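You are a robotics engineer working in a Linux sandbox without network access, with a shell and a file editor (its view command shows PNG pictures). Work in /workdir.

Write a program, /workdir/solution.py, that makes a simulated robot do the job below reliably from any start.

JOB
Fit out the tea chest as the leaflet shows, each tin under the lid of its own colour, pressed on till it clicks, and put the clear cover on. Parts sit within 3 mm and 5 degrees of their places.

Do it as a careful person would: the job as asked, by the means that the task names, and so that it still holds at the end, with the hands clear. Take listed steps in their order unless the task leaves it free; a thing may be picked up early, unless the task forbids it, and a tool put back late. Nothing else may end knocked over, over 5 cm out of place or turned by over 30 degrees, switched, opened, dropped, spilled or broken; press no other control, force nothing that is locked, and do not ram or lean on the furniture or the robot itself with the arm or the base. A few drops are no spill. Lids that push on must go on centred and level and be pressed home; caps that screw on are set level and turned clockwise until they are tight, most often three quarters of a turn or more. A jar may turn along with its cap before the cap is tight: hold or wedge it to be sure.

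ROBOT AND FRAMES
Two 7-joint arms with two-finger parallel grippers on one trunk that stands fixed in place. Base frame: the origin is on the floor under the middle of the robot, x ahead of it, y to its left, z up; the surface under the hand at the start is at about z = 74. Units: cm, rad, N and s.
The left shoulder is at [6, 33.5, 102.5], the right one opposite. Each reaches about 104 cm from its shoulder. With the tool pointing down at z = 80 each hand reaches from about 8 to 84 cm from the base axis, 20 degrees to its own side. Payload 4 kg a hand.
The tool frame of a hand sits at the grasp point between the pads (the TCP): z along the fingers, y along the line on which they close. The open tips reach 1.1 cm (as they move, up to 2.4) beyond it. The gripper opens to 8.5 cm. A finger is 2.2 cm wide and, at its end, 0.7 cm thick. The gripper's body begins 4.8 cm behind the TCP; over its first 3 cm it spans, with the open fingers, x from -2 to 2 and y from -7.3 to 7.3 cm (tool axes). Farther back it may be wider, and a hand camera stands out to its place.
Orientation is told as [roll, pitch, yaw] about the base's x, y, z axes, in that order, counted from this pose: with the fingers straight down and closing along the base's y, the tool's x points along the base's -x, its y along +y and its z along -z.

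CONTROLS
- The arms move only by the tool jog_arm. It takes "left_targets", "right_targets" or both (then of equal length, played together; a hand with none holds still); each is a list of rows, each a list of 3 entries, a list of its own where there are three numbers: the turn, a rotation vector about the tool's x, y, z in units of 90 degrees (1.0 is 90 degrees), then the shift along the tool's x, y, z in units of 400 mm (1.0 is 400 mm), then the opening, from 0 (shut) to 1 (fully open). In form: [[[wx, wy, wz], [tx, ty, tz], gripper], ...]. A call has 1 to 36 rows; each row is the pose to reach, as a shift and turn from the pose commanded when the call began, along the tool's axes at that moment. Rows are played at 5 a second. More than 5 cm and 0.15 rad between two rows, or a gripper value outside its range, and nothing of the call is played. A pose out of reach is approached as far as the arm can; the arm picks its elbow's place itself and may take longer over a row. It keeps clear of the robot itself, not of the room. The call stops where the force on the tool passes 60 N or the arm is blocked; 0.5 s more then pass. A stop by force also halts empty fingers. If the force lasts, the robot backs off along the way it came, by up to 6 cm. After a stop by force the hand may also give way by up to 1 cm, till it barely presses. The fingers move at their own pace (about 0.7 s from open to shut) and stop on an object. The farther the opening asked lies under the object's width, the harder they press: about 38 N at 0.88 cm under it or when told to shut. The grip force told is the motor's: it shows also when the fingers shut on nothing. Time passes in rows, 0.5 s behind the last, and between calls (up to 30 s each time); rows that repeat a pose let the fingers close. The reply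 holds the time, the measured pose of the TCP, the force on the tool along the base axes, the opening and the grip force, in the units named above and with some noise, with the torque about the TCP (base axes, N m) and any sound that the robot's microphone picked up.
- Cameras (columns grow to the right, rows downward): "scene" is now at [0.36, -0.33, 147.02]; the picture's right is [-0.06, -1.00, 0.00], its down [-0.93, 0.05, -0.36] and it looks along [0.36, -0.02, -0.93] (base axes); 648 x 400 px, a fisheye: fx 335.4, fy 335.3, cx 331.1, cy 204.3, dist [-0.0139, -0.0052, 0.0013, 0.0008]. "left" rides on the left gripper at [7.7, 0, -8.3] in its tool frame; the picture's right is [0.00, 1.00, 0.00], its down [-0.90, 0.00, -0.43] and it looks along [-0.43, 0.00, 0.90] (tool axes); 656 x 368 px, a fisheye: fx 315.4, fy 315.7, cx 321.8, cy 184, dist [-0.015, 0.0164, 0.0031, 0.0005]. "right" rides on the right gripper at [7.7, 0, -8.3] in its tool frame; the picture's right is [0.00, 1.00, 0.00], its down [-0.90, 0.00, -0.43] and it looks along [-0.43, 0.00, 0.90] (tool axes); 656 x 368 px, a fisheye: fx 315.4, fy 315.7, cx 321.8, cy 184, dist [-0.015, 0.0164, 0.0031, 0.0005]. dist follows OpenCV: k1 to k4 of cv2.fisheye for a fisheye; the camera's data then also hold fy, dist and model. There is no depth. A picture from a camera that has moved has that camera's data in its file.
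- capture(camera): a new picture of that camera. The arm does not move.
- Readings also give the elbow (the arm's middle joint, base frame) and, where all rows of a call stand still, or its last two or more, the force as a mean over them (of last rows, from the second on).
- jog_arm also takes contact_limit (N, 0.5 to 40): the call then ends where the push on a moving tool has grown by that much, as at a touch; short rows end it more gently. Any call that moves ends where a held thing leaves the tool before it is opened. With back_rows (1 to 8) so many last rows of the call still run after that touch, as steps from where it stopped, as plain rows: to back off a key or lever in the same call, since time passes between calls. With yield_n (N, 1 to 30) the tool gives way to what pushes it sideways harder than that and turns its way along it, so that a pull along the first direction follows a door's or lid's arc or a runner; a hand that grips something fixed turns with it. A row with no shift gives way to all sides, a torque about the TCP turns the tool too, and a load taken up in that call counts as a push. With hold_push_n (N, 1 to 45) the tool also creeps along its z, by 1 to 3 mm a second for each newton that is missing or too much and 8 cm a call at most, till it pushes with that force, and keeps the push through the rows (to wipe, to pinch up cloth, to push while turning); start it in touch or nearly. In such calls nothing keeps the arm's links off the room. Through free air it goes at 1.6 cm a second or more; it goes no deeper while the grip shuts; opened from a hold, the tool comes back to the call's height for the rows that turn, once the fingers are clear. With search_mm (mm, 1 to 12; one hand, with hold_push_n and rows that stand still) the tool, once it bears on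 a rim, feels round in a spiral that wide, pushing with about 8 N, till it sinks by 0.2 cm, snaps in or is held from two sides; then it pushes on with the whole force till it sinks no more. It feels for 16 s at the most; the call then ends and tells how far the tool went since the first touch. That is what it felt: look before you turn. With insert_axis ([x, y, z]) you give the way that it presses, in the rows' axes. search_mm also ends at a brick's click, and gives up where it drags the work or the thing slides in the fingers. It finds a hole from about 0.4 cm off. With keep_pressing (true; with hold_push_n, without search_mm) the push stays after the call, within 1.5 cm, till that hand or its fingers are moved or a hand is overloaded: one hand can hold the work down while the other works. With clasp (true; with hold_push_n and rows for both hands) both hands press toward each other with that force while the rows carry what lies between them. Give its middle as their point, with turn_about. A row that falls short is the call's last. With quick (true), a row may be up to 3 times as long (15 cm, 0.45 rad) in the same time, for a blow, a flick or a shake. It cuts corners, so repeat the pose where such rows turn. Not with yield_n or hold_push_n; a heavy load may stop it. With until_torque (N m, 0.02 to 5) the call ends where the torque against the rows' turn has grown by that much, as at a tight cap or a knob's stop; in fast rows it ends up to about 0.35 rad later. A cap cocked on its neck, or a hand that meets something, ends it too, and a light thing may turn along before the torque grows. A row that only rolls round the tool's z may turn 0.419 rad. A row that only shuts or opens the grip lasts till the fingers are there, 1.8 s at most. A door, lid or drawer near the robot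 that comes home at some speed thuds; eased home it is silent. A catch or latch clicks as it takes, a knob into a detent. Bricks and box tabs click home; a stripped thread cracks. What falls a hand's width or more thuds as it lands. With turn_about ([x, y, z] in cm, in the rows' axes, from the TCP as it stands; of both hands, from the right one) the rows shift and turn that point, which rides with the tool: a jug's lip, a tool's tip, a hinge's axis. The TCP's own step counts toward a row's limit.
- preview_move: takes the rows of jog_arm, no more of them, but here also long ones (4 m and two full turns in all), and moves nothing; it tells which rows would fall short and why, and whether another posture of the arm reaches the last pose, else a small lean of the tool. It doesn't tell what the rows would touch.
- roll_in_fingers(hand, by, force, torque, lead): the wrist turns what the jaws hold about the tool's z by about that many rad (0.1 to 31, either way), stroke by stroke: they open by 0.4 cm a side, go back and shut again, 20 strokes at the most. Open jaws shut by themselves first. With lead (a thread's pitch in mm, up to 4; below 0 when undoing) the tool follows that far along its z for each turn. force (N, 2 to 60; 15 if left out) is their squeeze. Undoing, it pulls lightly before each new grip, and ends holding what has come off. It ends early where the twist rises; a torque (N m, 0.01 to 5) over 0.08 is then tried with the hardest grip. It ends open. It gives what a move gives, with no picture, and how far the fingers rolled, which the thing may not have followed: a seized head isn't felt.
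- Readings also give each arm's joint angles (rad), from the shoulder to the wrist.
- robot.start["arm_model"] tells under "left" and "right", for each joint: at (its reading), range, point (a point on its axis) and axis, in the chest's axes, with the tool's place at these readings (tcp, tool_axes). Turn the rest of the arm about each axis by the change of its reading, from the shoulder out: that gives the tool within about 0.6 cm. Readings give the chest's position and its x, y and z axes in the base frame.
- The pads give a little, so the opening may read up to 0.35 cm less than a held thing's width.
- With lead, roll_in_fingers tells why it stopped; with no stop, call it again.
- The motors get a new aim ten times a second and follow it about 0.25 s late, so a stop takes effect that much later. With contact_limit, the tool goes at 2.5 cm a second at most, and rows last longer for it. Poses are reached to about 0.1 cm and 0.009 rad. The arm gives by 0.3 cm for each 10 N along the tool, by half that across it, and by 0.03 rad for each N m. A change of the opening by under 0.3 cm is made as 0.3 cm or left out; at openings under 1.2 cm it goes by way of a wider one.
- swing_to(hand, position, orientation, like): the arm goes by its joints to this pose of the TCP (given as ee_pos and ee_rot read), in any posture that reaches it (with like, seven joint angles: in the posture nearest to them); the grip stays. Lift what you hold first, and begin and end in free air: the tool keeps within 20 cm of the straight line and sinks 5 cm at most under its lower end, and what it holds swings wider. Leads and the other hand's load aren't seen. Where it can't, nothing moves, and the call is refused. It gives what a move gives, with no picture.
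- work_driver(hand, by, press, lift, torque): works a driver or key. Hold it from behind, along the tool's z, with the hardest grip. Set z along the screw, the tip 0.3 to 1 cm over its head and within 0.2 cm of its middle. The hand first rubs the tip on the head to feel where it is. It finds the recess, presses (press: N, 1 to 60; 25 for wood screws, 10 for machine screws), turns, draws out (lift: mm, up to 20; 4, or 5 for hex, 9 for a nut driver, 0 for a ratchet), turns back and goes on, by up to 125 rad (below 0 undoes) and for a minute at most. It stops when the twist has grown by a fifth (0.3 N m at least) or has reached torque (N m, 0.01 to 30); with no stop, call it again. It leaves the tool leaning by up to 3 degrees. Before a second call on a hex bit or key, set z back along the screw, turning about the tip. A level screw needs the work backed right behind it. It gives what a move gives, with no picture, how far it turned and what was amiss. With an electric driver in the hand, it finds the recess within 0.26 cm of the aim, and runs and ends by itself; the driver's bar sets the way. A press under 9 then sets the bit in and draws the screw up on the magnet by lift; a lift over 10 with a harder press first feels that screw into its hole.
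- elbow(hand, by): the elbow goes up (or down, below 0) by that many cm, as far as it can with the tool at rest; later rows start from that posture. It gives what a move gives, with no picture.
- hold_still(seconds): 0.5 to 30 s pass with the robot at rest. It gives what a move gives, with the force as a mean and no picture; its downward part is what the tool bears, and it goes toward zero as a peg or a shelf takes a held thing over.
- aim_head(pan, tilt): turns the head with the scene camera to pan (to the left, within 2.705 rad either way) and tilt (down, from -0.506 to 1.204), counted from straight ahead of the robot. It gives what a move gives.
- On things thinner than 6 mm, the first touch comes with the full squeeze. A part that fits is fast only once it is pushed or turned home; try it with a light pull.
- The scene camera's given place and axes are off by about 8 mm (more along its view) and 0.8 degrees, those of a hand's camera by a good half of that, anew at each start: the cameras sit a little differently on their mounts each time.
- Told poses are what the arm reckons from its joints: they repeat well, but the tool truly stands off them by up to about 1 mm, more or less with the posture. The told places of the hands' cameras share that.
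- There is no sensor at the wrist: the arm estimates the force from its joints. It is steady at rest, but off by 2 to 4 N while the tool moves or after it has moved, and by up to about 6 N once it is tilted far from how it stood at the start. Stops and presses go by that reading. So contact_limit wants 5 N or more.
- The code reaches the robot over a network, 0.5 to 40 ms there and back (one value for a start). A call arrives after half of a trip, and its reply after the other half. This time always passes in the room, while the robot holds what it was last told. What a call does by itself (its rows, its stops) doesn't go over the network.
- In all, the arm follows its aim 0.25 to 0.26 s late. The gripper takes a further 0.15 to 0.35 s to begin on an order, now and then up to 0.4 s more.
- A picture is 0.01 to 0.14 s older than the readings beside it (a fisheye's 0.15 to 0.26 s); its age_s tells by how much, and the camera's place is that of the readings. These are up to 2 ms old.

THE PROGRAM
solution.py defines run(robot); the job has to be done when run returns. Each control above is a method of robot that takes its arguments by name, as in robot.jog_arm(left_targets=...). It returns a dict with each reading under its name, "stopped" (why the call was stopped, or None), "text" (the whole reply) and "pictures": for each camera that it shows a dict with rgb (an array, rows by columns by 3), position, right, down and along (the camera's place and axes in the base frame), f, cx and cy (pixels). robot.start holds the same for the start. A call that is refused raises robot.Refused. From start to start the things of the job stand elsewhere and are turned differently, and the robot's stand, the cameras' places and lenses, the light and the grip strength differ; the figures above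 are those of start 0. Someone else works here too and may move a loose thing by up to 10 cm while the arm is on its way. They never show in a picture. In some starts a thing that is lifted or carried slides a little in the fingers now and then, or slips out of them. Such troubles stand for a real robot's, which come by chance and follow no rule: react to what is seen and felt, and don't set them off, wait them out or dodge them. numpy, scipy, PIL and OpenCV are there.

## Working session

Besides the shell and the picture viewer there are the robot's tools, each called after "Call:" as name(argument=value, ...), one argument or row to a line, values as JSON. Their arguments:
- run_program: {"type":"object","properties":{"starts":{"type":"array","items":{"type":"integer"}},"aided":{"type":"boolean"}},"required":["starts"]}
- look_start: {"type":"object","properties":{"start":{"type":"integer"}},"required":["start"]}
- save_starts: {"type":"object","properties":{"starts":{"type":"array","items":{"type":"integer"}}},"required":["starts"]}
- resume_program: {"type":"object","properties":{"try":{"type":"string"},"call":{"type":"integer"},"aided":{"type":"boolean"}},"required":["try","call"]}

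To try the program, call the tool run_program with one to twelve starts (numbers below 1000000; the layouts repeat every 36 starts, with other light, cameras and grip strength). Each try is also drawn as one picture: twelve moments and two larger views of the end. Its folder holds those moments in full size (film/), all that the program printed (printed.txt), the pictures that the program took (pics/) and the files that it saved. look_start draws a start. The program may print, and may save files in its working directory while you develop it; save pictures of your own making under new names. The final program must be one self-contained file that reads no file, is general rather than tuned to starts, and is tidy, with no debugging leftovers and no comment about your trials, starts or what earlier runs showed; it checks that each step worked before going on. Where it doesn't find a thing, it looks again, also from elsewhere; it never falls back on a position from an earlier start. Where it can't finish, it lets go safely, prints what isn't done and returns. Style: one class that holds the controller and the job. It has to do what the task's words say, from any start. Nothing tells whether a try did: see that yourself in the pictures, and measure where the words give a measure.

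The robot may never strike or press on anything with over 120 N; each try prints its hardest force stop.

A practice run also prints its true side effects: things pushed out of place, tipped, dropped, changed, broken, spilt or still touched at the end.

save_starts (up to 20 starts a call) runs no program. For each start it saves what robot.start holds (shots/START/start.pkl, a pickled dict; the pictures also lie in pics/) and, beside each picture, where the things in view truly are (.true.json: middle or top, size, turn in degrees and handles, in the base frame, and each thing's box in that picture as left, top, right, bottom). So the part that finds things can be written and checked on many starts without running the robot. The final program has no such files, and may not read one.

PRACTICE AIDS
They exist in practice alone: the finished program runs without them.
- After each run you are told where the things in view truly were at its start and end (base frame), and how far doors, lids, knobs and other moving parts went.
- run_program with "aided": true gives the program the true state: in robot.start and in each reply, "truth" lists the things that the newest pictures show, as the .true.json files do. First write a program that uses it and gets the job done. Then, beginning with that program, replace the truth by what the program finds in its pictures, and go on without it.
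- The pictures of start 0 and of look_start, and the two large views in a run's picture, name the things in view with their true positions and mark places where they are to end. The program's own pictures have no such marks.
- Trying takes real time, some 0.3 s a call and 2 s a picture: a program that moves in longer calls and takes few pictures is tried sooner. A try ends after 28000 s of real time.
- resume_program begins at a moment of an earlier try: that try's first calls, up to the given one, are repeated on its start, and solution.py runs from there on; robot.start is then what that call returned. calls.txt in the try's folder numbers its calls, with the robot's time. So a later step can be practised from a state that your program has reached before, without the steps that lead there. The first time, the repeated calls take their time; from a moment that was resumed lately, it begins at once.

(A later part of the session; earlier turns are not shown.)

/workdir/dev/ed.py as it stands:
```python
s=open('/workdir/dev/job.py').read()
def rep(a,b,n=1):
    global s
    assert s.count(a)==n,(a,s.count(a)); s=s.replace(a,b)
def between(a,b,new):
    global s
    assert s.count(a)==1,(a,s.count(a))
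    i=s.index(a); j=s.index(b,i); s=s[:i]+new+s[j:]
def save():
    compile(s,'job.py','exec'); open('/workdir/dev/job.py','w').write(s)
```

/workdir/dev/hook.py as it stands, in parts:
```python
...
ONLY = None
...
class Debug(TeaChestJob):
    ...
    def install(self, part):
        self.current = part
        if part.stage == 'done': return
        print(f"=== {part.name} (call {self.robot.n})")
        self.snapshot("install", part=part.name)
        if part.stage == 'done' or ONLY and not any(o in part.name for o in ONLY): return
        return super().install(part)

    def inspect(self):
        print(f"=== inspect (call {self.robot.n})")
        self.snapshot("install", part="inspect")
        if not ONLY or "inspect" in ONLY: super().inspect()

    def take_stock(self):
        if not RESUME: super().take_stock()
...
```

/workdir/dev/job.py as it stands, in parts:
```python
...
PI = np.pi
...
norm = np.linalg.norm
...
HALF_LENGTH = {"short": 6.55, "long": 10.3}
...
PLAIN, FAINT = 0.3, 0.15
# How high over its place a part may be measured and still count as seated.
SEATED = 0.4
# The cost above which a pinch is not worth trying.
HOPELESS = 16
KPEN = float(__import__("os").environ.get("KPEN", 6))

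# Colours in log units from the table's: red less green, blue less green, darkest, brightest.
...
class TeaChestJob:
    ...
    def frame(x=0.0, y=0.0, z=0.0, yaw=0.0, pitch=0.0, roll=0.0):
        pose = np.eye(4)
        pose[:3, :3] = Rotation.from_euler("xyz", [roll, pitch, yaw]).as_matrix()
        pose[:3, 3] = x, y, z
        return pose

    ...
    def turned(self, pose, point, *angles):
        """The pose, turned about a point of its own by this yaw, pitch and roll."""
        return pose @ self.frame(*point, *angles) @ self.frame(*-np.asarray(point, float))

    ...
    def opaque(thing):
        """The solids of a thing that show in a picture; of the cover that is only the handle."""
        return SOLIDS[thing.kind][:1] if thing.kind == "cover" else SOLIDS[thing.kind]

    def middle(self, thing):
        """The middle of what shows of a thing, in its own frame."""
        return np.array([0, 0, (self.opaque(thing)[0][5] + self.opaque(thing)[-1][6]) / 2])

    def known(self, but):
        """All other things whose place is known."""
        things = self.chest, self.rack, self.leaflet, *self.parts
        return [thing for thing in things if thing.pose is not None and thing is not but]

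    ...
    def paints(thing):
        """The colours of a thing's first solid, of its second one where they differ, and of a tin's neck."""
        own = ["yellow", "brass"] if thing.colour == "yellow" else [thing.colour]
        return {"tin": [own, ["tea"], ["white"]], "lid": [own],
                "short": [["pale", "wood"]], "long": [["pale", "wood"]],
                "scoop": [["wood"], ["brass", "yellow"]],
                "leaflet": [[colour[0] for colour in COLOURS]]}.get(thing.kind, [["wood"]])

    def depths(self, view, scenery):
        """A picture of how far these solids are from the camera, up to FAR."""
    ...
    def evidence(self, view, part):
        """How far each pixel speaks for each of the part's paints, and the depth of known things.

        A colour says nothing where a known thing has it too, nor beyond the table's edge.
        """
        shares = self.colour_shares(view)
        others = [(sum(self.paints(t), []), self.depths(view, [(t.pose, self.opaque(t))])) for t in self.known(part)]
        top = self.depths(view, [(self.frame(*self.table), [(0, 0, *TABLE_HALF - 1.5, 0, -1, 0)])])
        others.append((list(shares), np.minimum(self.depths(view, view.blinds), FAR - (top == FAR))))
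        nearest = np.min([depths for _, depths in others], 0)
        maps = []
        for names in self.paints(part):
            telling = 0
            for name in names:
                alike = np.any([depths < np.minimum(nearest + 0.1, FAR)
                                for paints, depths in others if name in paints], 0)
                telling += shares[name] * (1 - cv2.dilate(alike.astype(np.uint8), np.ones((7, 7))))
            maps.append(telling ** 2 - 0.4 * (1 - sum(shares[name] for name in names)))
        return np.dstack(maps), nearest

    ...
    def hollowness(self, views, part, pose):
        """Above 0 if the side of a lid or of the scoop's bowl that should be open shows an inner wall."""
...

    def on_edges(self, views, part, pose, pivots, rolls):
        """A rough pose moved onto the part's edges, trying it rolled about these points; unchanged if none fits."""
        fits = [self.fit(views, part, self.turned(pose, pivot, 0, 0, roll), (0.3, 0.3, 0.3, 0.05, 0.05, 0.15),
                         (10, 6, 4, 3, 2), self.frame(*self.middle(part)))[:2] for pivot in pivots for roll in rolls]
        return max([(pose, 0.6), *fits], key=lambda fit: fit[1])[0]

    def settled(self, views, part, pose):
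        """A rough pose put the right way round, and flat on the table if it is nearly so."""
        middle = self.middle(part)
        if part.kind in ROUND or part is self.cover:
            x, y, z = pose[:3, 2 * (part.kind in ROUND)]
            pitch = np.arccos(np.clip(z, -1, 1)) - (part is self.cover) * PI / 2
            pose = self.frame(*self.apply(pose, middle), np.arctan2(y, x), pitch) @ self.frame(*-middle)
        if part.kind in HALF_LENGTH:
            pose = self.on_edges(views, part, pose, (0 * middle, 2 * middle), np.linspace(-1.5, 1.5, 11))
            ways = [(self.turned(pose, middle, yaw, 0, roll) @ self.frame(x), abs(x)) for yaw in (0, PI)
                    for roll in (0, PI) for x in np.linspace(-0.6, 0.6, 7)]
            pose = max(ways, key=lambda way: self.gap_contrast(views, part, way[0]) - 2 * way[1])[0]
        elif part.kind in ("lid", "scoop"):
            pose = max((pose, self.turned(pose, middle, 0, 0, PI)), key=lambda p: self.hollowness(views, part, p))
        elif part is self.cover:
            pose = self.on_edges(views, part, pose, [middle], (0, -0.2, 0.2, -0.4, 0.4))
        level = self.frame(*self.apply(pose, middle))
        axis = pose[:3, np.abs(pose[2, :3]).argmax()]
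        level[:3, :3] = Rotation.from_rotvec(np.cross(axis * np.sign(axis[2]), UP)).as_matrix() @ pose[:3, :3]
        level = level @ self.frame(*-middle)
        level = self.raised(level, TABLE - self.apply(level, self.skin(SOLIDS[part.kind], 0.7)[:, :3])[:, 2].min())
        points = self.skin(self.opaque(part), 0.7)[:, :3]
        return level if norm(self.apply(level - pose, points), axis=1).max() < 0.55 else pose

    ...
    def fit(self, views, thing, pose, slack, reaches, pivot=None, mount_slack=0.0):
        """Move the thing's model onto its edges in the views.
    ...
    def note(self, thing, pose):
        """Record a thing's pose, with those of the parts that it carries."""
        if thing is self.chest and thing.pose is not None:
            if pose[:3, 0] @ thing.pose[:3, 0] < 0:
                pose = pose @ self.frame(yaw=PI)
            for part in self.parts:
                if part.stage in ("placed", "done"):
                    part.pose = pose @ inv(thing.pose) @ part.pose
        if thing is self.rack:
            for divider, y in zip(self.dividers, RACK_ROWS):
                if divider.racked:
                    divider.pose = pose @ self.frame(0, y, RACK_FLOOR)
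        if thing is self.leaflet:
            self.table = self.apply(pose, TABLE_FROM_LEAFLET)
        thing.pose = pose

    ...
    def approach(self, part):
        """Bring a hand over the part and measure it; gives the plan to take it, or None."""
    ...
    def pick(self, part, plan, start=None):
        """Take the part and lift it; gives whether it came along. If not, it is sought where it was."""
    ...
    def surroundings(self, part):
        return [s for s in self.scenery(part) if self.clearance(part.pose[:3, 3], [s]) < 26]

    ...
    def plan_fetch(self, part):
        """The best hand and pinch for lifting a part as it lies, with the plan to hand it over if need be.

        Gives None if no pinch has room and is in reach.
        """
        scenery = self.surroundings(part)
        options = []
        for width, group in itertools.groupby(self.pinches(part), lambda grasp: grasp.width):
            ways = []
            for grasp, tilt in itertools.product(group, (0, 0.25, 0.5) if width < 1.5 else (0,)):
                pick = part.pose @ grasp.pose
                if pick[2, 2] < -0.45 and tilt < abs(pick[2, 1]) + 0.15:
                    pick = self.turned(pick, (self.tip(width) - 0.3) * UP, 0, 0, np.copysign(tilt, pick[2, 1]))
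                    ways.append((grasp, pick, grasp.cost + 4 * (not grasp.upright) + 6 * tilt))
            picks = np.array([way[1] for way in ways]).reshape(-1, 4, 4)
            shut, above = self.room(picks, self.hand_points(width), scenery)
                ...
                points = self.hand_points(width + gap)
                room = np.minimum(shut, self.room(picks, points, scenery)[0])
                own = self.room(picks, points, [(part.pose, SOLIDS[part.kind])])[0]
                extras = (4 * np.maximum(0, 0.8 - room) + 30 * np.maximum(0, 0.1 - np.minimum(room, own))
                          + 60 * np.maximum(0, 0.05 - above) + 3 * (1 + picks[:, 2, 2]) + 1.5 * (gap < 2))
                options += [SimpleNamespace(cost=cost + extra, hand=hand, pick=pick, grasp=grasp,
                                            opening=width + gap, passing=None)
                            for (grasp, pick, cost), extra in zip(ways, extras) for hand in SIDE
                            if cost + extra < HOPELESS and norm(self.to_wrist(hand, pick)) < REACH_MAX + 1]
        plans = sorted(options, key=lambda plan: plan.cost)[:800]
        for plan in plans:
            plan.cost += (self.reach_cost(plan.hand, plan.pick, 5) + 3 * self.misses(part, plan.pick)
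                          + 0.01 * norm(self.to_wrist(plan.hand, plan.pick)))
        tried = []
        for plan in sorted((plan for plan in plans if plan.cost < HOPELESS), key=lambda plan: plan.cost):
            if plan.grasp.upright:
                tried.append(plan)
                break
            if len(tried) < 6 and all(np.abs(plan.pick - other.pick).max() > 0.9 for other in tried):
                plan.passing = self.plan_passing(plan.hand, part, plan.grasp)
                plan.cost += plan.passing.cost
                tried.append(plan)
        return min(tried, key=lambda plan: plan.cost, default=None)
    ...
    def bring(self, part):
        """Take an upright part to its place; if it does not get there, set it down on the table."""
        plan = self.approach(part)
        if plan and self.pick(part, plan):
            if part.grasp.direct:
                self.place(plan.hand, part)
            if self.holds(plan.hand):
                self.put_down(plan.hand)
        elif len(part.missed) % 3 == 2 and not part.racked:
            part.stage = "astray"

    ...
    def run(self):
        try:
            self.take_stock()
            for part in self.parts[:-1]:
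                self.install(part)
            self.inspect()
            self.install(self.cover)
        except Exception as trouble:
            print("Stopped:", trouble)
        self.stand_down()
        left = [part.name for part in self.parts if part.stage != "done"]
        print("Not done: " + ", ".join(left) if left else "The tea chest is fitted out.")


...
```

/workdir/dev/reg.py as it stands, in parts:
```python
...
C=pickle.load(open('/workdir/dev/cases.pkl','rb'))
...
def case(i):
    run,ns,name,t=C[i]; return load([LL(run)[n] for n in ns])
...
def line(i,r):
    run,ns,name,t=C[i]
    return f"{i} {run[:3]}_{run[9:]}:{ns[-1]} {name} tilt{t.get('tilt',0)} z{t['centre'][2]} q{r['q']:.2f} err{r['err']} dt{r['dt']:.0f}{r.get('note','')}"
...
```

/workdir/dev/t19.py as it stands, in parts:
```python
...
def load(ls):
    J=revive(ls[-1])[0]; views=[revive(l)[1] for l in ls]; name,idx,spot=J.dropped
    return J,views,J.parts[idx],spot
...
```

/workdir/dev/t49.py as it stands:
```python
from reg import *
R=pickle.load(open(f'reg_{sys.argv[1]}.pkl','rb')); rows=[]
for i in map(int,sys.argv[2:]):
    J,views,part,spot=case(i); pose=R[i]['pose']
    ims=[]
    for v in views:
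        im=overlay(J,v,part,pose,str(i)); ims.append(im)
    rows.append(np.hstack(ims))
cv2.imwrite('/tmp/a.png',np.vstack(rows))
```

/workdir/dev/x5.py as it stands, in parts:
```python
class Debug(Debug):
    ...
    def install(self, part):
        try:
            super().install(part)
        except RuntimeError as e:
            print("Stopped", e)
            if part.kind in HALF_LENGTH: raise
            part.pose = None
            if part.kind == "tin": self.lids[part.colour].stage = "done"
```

```bash
cat /tmp/reg_k.txt; cd /workdir/dev; python3 - <<'P'
from reg import *
A={k:pickle.load(open(f'reg_{k}.pkl','rb')) for k in ('base','k6','k0')}
for kind in ('tin','lid','divider','scoop','cover'):
    ids=[i for i,c in enumerate(C) if kind==c[2].split()[-1] and i not in (62,121,174)]
    print(kind,*[f"{k}: med {np.median([norm(R[i]['err']) for i in ids]):.2f} p90 {np.percentile([norm(R[i]['err']) for i in ids],90):.2f} q {np.percentile([R[i]['q'] for i in ids],(5,50))}" for k,R in A.items()],sep='  ')
for i,r in A['k6'].items():
    if 'False' in r['note'] or r['q']<0.3: print(line(i,r))
P
```

```text
62 035_83:97 short divider tilt0 z76.4 q0.67 err[-1.01 12.01  0.2 ] dt84 chest True [-0.04  0.03]
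77 035_84:374 red lid tilt14 z75.3 q0.90 err[ 0.06 -0.07 -0.34] dt160
79 035_84:596 scoop tilt0 z81.3 q0.36 err[ 0.07  0.24 -0.01] dt13 chest True [0.   0.01]
121 037_90:59 short divider tilt0 z76.4 q0.61 err[ 2.   12.31 -0.79] dt146 chest True [-0.02  0.  ]
138 037_91:318 green tin tilt90 z77.3 q0.38 err[-0.26 -0.48  0.16] dt-4 chest False [0. 0.]
171 037_94:656 cover tilt13 z81.5 q0.16 err[ 1.03  1.02 -0.53] dt22 chest True [0.04 0.01]
172 037_94:702 cover tilt13 z81.5 q0.17 err[ 0.99  0.96 -0.52] dt21 chest True [-0.  0.]
174 037_95:43 short divider tilt0 z77.5 q0.69 err[-6.14  0.46 -1.87] dt155 rack True [-0.04  0.01]
183 bad 8 median err 0.089 time 11.2
1 029_49:83 short divider tilt46 z78.3 q0.64 err[-0.18 -0.23 -1.47] dt79 rack True [ 0.09 -0.07]
62 035_83:97 short divider tilt0 z76.4 q0.67 err[-1.01 12.01  0.21] dt84 chest True [-0.04  0.03]
77 035_84:374 red lid tilt14 z75.3 q0.90 err[ 0.04 -0.06 -0.65] dt166
79 035_84:596 scoop tilt0 z81.3 q0.36 err[ 0.04  0.32 -0.42] dt11 chest True [0.   0.01]
121 037_90:59 short divider tilt0 z76.4 q0.61 err[ 2.   12.31 -0.79] dt146 chest True [-0.02  0.  ]
171 037_94:656 cover tilt13 z81.5 q0.15 err[ 1.09  1.23 -0.39] dt30 chest True [0.04 0.01]
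172 037_94:702 cover tilt13 z81.5 q0.17 err[ 0.97  0.94 -0.56] dt22 chest True [-0.  0.]
173 037_94:816 cover tilt13 z81.5 q0.07 err[ 0.76  0.39 -1.36] dt74 chest True [ 0.01 -0.  ]
174 037_95:43 short divider tilt0 z77.5 q0.70 err[-6.14  0.45 -1.87] dt155 rack True [-0.04  0.01]
183 bad 9 median err 0.087 time 10.7
tin  base: med 0.07 p90 0.22 q [0.4  0.56]  k6: med 0.09 p90 0.19 q [0.36 0.52]  k0: med 0.09 p90 0.21 q [0.37 0.52]
lid  base: med 0.08 p90 0.26 q [0.88 0.9 ]  k6: med 0.08 p90 0.16 q [0.88 0.9 ]  k0: med 0.08 p90 0.25 q [0.88 0.9 ]
divider  base: med 0.13 p90 0.81 q [0.42 0.69]  k6: med 0.08 p90 0.16 q [0.41 0.7 ]  k0: med 0.08 p90 0.22 q [0.41 0.7 ]
scoop  base: med 0.18 p90 0.29 q [0.37 0.44]  k6: med 0.18 p90 0.27 q [0.37 0.44]  k0: med 0.18 p90 0.36 q [0.36 0.44]
cover  base: med 0.08 p90 1.91 q [0.1  0.36]  k6: med 0.08 p90 1.09 q [0.15 0.36]  k0: med 0.08 p90 1.56 q [0.12 0.36]
66 035_83:220 green tin tilt0 z76.6 q0.28 err[-0.01  0.11  0.  ] dt0
136 037_91:210 green tin tilt90 z77.3 q0.46 err[0.25 0.09 0.12] dt9 chest False [0. 0.]
137 037_91:305 green tin tilt90 z77.3 q0.48 err[-0.16  0.03 -0.  ] dt-2 chest False [0. 0.]
138 037_91:318 green tin tilt90 z77.3 q0.38 err[-0.26 -0.48  0.16] dt-4 chest False [0. 0.]
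170 037_94:610 cover tilt13 z81.9 q0.22 err[-0.    0.03 -0.2 ] dt-1 chest True [0.02 0.  ]
171 037_94:656 cover tilt13 z81.5 q0.16 err[ 1.03  1.02 -0.53] dt22 chest True [0.04 0.01]
172 037_94:702 cover tilt13 z81.5 q0.17 err[ 0.99  0.96 -0.52] dt21 chest True [-0.  0.]
173 037_94:816 cover tilt13 z81.5 q0.15 err[-0.04  0.11 -0.17] dt0 chest True [ 0.01 -0.  ]
```

```bash
cd /workdir/dev; python3 t49.py k6 77 171 79; python3 - <<'P'
from reg import *
for k in ('base','k6'):
    R=pickle.load(open(f'reg_{k}.pkl','rb')); J,views,part,spot=case(77); p=R[77]['pose']; print(line(77,R[77]), J.hollowness(views,part,p), J.hollowness(views,part,J.turned(p,J.middle(part),0,0,PI)))
P
```

```text
77 035_84:374 red lid tilt14 z75.3 q0.91 err[ 0.04 -0.09 -0.34] dt-8 0.0 -0.17937116622924731
77 035_84:374 red lid tilt14 z75.3 q0.90 err[ 0.06 -0.07 -0.34] dt160 0.040754604339599626 0.0
```

View /tmp/a.png

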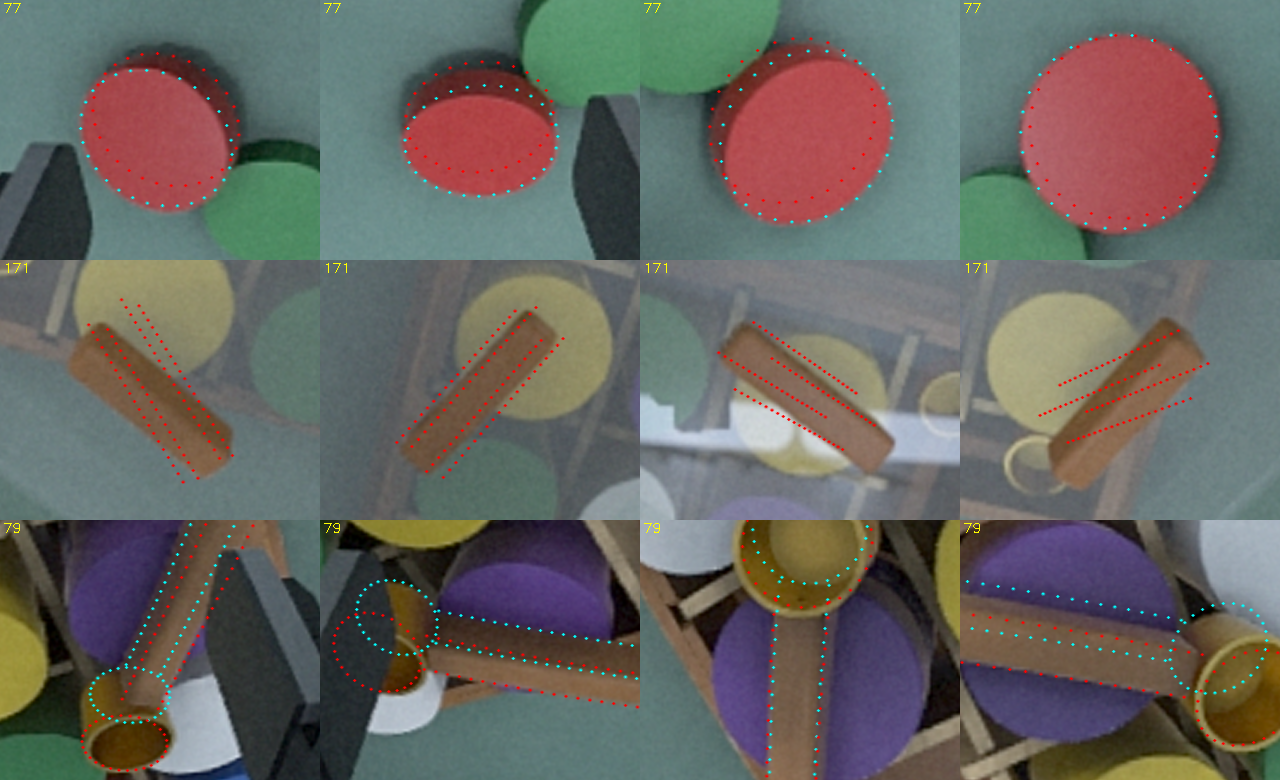

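```bash
cd /workdir/dev; python3 - <<'P'
import sys; sys.path.insert(0,'/workdir/dev')
import ed; from ed import *
rep('''        elif part.kind in ("lid", "scoop"):
            pose = max((pose, self.turned(pose, middle, 0, 0, PI)), key=lambda p: self.hollowness(views, part, p))
        elif part is self.cover:
            pose = self.on_edges(views, part, pose, [middle], (0, -0.2, 0.2, -0.4, 0.4))
''','''        elif part.kind in ("lid", "cover"):
            pose = self.turned(pose, middle, 0, 0, PI * (pose[2, 2] < 0))
            pose = self.on_edges(views, part, pose, [middle], (0, -0.2, 0.2, -0.4, 0.4))
        if part.kind in ("lid", "scoop"):
            pose = max((pose, self.turned(pose, middle, 0, 0, PI)), key=lambda p: self.hollowness(views, part, p))
''')
rep('''        A colour says nothing where a known thing has it too, nor beyond the table's edge.
''','''        A colour says nothing where a known thing has it too, nor beyond the table's edge.
        Seen through the cover, yellow is much like wood.
''')
rep('''        others = [(sum(self.paints(t), []), self.depths(view, [(t.pose, self.opaque(t))])) for t in self.known(part)]
''','''        others = [(sum(self.paints(t), []) + ["wood"] * (t.colour == "yellow" and part is self.cover),
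                   self.depths(view, [(t.pose, self.opaque(t))])) for t in self.known(part)]
''')
rep('''KPEN = float(__import__("os").environ.get("KPEN", 6))
''','')
rep('KPEN *','6 *')
save()
P
python3 reg.py c lid cover; python3 - <<'P'
from reg import *
A={k:pickle.load(open(f'reg_{k}.pkl','rb')) for k in ('k6','c')}
for i,r in A['c'].items():
    if norm(r['err'])>0.17 or abs(r['dt'])>3 or 'cover' in C[i][2] and C[i][3].get('tilt',0): print(line(i,r)[:90],'| was',A['k6'][i]['err'],round(A['k6'][i]['dt']))
P
```

```text
170 037_94:610 cover tilt13 z81.9 q-0.03 err[ 2.43 12.19  5.61] dt21 chest True [0.02 0.  ]
171 037_94:656 cover tilt13 z81.5 q-0.07 err[-0.87  1.29 -0.18] dt72 chest True [0.04 0.01]
172 037_94:702 cover tilt13 z81.5 q-0.07 err[-1.01  0.69  0.04] dt75 chest True [-0.  0.]
173 037_94:816 cover tilt13 z81.5 q-0.02 err[ 2.63  1.86 -1.15] dt57 chest True [ 0.01 -0.  ]
40 bad 4 median err 0.068 time 9.2
90 035_86:522 cover tilt24 z79.9 q0.43 err[ 0.02 -0.07 -0.12] dt-3 chest True [0.02 0.01] | was [ 0.02 -0.07 -0.12] -3
102 036_86:532 cover tilt24 z79.9 q0.43 err[ 0.01 -0.03 -0.09] dt-1 chest True [-0.02 -0.0 | was [ 0.01 -0.03 -0.09] -1
170 037_94:610 cover tilt13 z81.9 q-0.03 err[ 2.43 12.19  5.61] dt21 chest True [0.02 0.   | was [-0.    0.03 -0.2 ] -1
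171 037_94:656 cover tilt13 z81.5 q-0.07 err[-0.87  1.29 -0.18] dt72 chest True [0.04 0.01 | was [ 1.03  1.02 -0.53] 22
172 037_94:702 cover tilt13 z81.5 q-0.07 err[-1.01  0.69  0.04] dt75 chest True [-0.  0.] | was [ 0.99  0.96 -0.52] 21
173 037_94:816 cover tilt13 z81.5 q-0.02 err[ 2.63  1.86 -1.15] dt57 chest True [ 0.01 -0. | was [-0.04  0.11 -0.17] 0
```

```bash
cd /workdir/dev; python3 - <<'P'
import sys; sys.path.insert(0,'/workdir/dev')
import ed; from ed import *
rep('''        A colour says nothing where a known thing has it too, nor beyond the table's edge.
        Seen through the cover, yellow is much like wood.
''','''        A colour says nothing where a known thing has it too, nor beyond the table's edge.
''')
rep('''        others = [(sum(self.paints(t), []) + ["wood"] * (t.colour == "yellow" and part is self.cover),
                   self.depths(view, [(t.pose, self.opaque(t))])) for t in self.known(part)]
''','''        others = [(sum(self.paints(t), []), self.depths(view, [(t.pose, self.opaque(t))])) for t in self.known(part)]
''')
rep('''    def on_edges(self, views, part, pose, pivots, rolls):
        """A rough pose moved onto the part's edges, trying it rolled about these points; unchanged if none fits."""
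        fits = [self.fit(views, part, self.turned(pose, pivot, 0, 0, roll), (0.3, 0.3, 0.3, 0.05, 0.05, 0.15),
                         (10, 6, 4, 3, 2), self.frame(*self.middle(part)))[:2] for pivot in pivots for roll in rolls]
        return max([(pose, 0.6), *fits], key=lambda fit: fit[1])[0]
''','''    def on_edges(self, views, part, pose):
        """A rough pose, tried in several turns and moved onto the part's edges; unchanged if none of them fits."""
        pivots, *angles = TRIALS[part.kind]
        fits = [self.fit(views, part, self.turned(pose, pivot, *turn), (0.3, 0.3, 0.3, 0.05, 0.05, 0.15),
                         (10, 6, 4, 3, 2), self.frame(*self.middle(part)))[:2]
                for pivot in pivots for turn in itertools.product(*angles)]
        return max([(pose, 0.6), *fits], key=lambda fit: fit[1])[0]
''')
rep('''            pose = self.on_edges(views, part, pose, (0 * middle, 2 * middle), np.linspace(-1.5, 1.5, 11))
''','')
rep('''        elif part.kind in ("lid", "cover"):
            pose = self.turned(pose, middle, 0, 0, PI * (pose[2, 2] < 0))
            pose = self.on_edges(views, part, pose, [middle], (0, -0.2, 0.2, -0.4, 0.4))
        if part.kind in ("lid", "scoop"):
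''','''        elif part.kind in ("lid", "scoop"):
''')
rep('''        if part.kind in HALF_LENGTH:
            ways = [(self.turned''','''        if part.kind in TRIALS:
            pose = self.on_edges(views, part, self.turned(pose, middle, 0, 0, PI * (pose[2, 2] < 0)))
        if part.kind in HALF_LENGTH:
            ways = [(self.turned''')
rep('''# How high over its place a part''','''# How the pose of a fallen part is varied to find its edges: about these points, by these yaws, pitches and rolls.
TRIALS = {**{kind: ([(0, 0, 0), (0, 0, 3.4)], [0], [0], np.linspace(-1.5, 1.5, 11)) for kind in HALF_LENGTH},
          "lid": ([(0, 0, 0.65)], [0], (0, -0.2, 0.2), (0, -0.2, 0.2)),
          "cover": ([(x, 0, 5.25) for x in (-3, 3)], (0, -0.25, 0.25), (0, -0.3, 0.3, -0.6, 0.6), (0, -0.3, 0.3))}
# How high over its place a part''')
save()
P
python3 reg.py c lid cover; python3 - <<'P'
from reg import *
A={k:pickle.load(open(f'reg_{k}.pkl','rb')) for k in ('k6','c')}
for i,r in A['c'].items():
    if norm(r['err'])>0.17 or abs(r['dt'])>3 or 'cover' in C[i][2] and C[i][3].get('tilt',0): print(line(i,r)[:80],round(r['t']),'| was',A['k6'][i]['err'],round(A['k6'][i]['dt']))
P
```

```text
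40 bad 0 median err 0.076 time 11.4
90 035_86:522 cover tilt24 z79.9 q0.43 err[ 0.02 -0.06 -0.12] dt-2 chest True [0 15 | was [ 0.02 -0.07 -0.12] -3
102 036_86:532 cover tilt24 z79.9 q0.43 err[ 0.01 -0.02 -0.09] dt-1 chest True [ 16 | was [ 0.01 -0.03 -0.09] -1
170 037_94:610 cover tilt13 z81.9 q0.22 err[-0.01  0.   -0.2 ] dt-1 chest True [ 17 | was [-0.    0.03 -0.2 ] -1
171 037_94:656 cover tilt13 z81.5 q0.16 err[-0.06  0.02 -0.15] dt1 chest True [0 16 | was [ 1.03  1.02 -0.53] 22
172 037_94:702 cover tilt13 z81.5 q0.17 err[-0.14  0.03 -0.15] dt1 chest True [- 15 | was [ 0.99  0.96 -0.52] 21
173 037_94:816 cover tilt13 z81.5 q0.15 err[-0.09  0.05 -0.16] dt1 chest True [  14 | was [-0.04  0.11 -0.17] 0
```

```bash
cd /workdir/dev; python3 - <<'P'
import sys; sys.path.insert(0,'/workdir/dev')
import ed; from ed import *
rep('''        plan = self.approach(part)
        if plan and self.pick(part, plan):
''','''        if part is self.cover:
            self.inspect()
        plan = self.approach(part)
        if plan and self.pick(part, plan):
''')
rep('''            for part in self.parts[:-1]:
                self.install(part)
            self.inspect()
            self.install(self.cover)
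''','''            for part in self.parts:
                self.install(part)
''')
save()
s=open('hook.py').read()
s=s.replace('''        if not ONLY or "inspect" in ONLY: super().inspect()
''','''        if not ONLY or "inspect" in ONLY: super().inspect()
        self.current = self.cover
''')
open('hook.py','w').write(s)
P
cat mk.py; cd ..; python3 dev/mk.py dbg resume=037_start91:192 "only=green tin"
```

```text
#!/usr/bin/env python3
# mk.py clean | dbg [only=a,b] [resume=RUN:CALL]
import sys,pickle,base64
src=open('/workdir/dev/job.py').read()
if sys.argv[1]!='clean':
    hook=open('/workdir/dev/hook.py').read()
    for a in sys.argv[2:]:
        k,v=a.split('=')
        if k=='only': hook=hook.replace('ONLY = None',f'ONLY = {v.split(",")!r}')
        if k=='resume':
            run,n=v.split(':')
            L=[b for b in pickle.load(open(f'/workdir/runs/{run}/log.pkl','rb')) if (d:=pickle.loads(b))['tag'] and d['n']==int(n)]
            hook=hook.replace('RESUME = None',f'RESUME = {base64.b64encode(L[0]).decode()!r}')
        if k=='extra': hook+=open(v).read()
    src+=hook
open('/workdir/solution.py','w').write(src)
compile(src,'solution.py','exec'); print('ok',len(src.split('\n')))
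ok 2004
```

Call:
resume_program(
  try="037_start91",
  call=192,
  aided=true,
)

```text
start 91: the program ran to its end; ended at 550 s after 58 calls; force stops 0; side effects: none; picture: runs/038_start91/film.png
truly, at the start (base frame, cm): tea chest middle [58.2, 13.8, 76.1], turned -88.0 degrees; short divider middle [66.0, 42.0, 77.5], turned -90.0 degrees; short divider middle [69.0, 42.0, 77.5], turned -90.0 degrees; short divider middle [72.0, 42.0, 77.5], turned -90.0 degrees; long divider middle [75.0, 42.0, 77.5], turned -90.0 degrees; red tea tin middle [42.4, 23.1, 76.6], turned 89.0 degrees; green tea tin middle [52.6, 44.2, 76.6], turned 118.0 degrees; yellow tea tin middle [61.2, 57.3, 76.6], turned -130.0 degrees; blue tea tin middle [33.5, 50.7, 76.6], turned -37.0 degrees; white tea tin middle [57.6, 32.9, 76.6], turned -85.0 degrees; purple tea tin middle [32.8, 39.6, 76.6], turned 60.0 degrees; tea scoop middle [39.7, 5.8, 75.1], turned -74.0 degrees; clear chest cover middle [77.8, -25.1, 77.0], turned -179.0 degrees; red tin lid middle [43.1, -13.0, 74.6], turned 98.0 degrees; green tin lid middle [58.3, -28.3, 74.6], turned 175.0 degrees; yellow tin lid middle [40.3, -30.3, 74.6], turned -127.0 degrees
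truly, at the end (base frame, cm): tea chest middle [58.2, 13.8, 76.1], turned -88.0 degrees; short divider middle [58.0, 19.4, 76.4], turned -178.0 degrees; short divider middle [58.2, 12.9, 76.4], turned -178.0 degrees; short divider middle [58.4, 6.4, 76.4], turned 2.0 degrees; long divider middle [58.1, 15.7, 76.4], turned -88.0 degrees; red tea tin middle [61.1, 22.6, 77.3], turned 92.0 degrees; green tea tin middle [61.3, 16.2, 77.3], turned -38.0 degrees; yellow tea tin middle [61.2, 57.3, 76.6], turned -130.0 degrees; blue tea tin middle [33.5, 50.7, 76.6], turned -37.0 degrees; white tea tin middle [57.6, 32.9, 76.6], turned -85.0 degrees; purple tea tin middle [32.8, 39.6, 76.6], turned 60.0 degrees; tea scoop middle [39.7, 5.8, 75.1], turned -74.0 degrees; clear chest cover middle [77.8, -25.1, 77.0], turned -179.0 degrees; red tin lid middle [43.1, -13.0, 74.6], turned 98.0 degrees; green tin lid middle [58.3, -28.3, 74.6], turned 175.0 degrees; yellow tin lid middle [40.3, -30.3, 74.6], turned -127.0 degrees
Not done: yellow tin, blue tin, white tin, purple tin, red lid, green lid, yellow lid, blue lid, white lid, purple lid, scoop, cover
calls 250 cpu 62 robot time 550.4
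```

```bash
cd /workdir; grep -E "===|LOST|FOUND|FETCH|SHOVE|MISSED|search_fallen|!!|offset" runs/038_start91/log.txt | head -20| cut -c1-200
```

```text
=== green tin (call 192)
    search_fallen green tin 0.45 (57.44 22.71 77.25 | -91.5 -72.3 91.4) err[-0.06  0.12 -0.07] truetilt 90
    search_fallen green tin 0.50 (57.37 22.77 77.19 | 93.7 61.6 -88.0) err[-0.12  0.08 -0.06] truetilt 90
   FOUND green tin call 208 tilt 89 (57.37 22.77 77.19 | -178.1 89.0 -0.0) err[-0.12  0.08 -0.06] truetilt 90
   FETCH left cost 15.8 w5.2 o6.4 g2.9 z[ 0.   -0.5  -0.87] pass 0.5
  [222] t488 put_down>move 14 {'contact_limit': 12} R [33.68 18.75 79.12] [0.007, 0.004, -2.098] F[3.0, 0.6, -1.8] w5.21 g34.7  !! stopped in row 14 (right hand): touch
    search_fallen green tin 0.51 (33.56 18.71 74.04 | -81.4 0.9 -0.4) err[-0.02 -0.02  0.04]
   FOUND green tin call 233 tilt 0 (33.58 18.68 74.00 | -57.5 0.0 0.0) err[-0.02 -0.02  0.  ]
    offset green tin 0.04,+0.10 (-2.31 3.26 0.75 | -45.0 -0.0 0.0)
=== yellow tin (call 249)
=== blue tin (call 249)
=== white tin (call 249)
=== purple tin (call 249)
=== red lid (call 249)
=== green lid (call 249)
=== yellow lid (call 249)
=== blue lid (call 249)
=== white lid (call 249)
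=== purple lid (call 249)
=== scoop (call 249)
```

```bash
cd /workdir/dev; python3 - <<'P'
import sys; sys.path.insert(0,'/workdir/dev')
import ed; from ed import *
rep('''        scenery = self.surroundings(part)
        options = []
        for width, group''','''        scenery, hopeless = self.surroundings(part), HOPELESS + 2 * len(part.missed)
        options = []
        for width, group''')
rep('''if cost + extra < HOPELESS and''','''if cost + extra < hopeless and''')
rep('''if plan.cost < HOPELESS)''','''if plan.cost < hopeless)''')
rep('''# The cost above which a pinch is not worth trying.''','''# The cost above which a pinch is not worth trying at first.''')
save()
s=open('x5.py').read()
s=s.replace('''            if part.kind == "tin": self.lids[part.colour].stage = "done"''','''            if part.kind in ("tin", "lid", "scoop"): raise''')
open('x5.py','w').write(s)
P
cd ..; python3 dev/mk.py dbg extra=/workdir/dev/x5.py
```

```text
ok 2038
```

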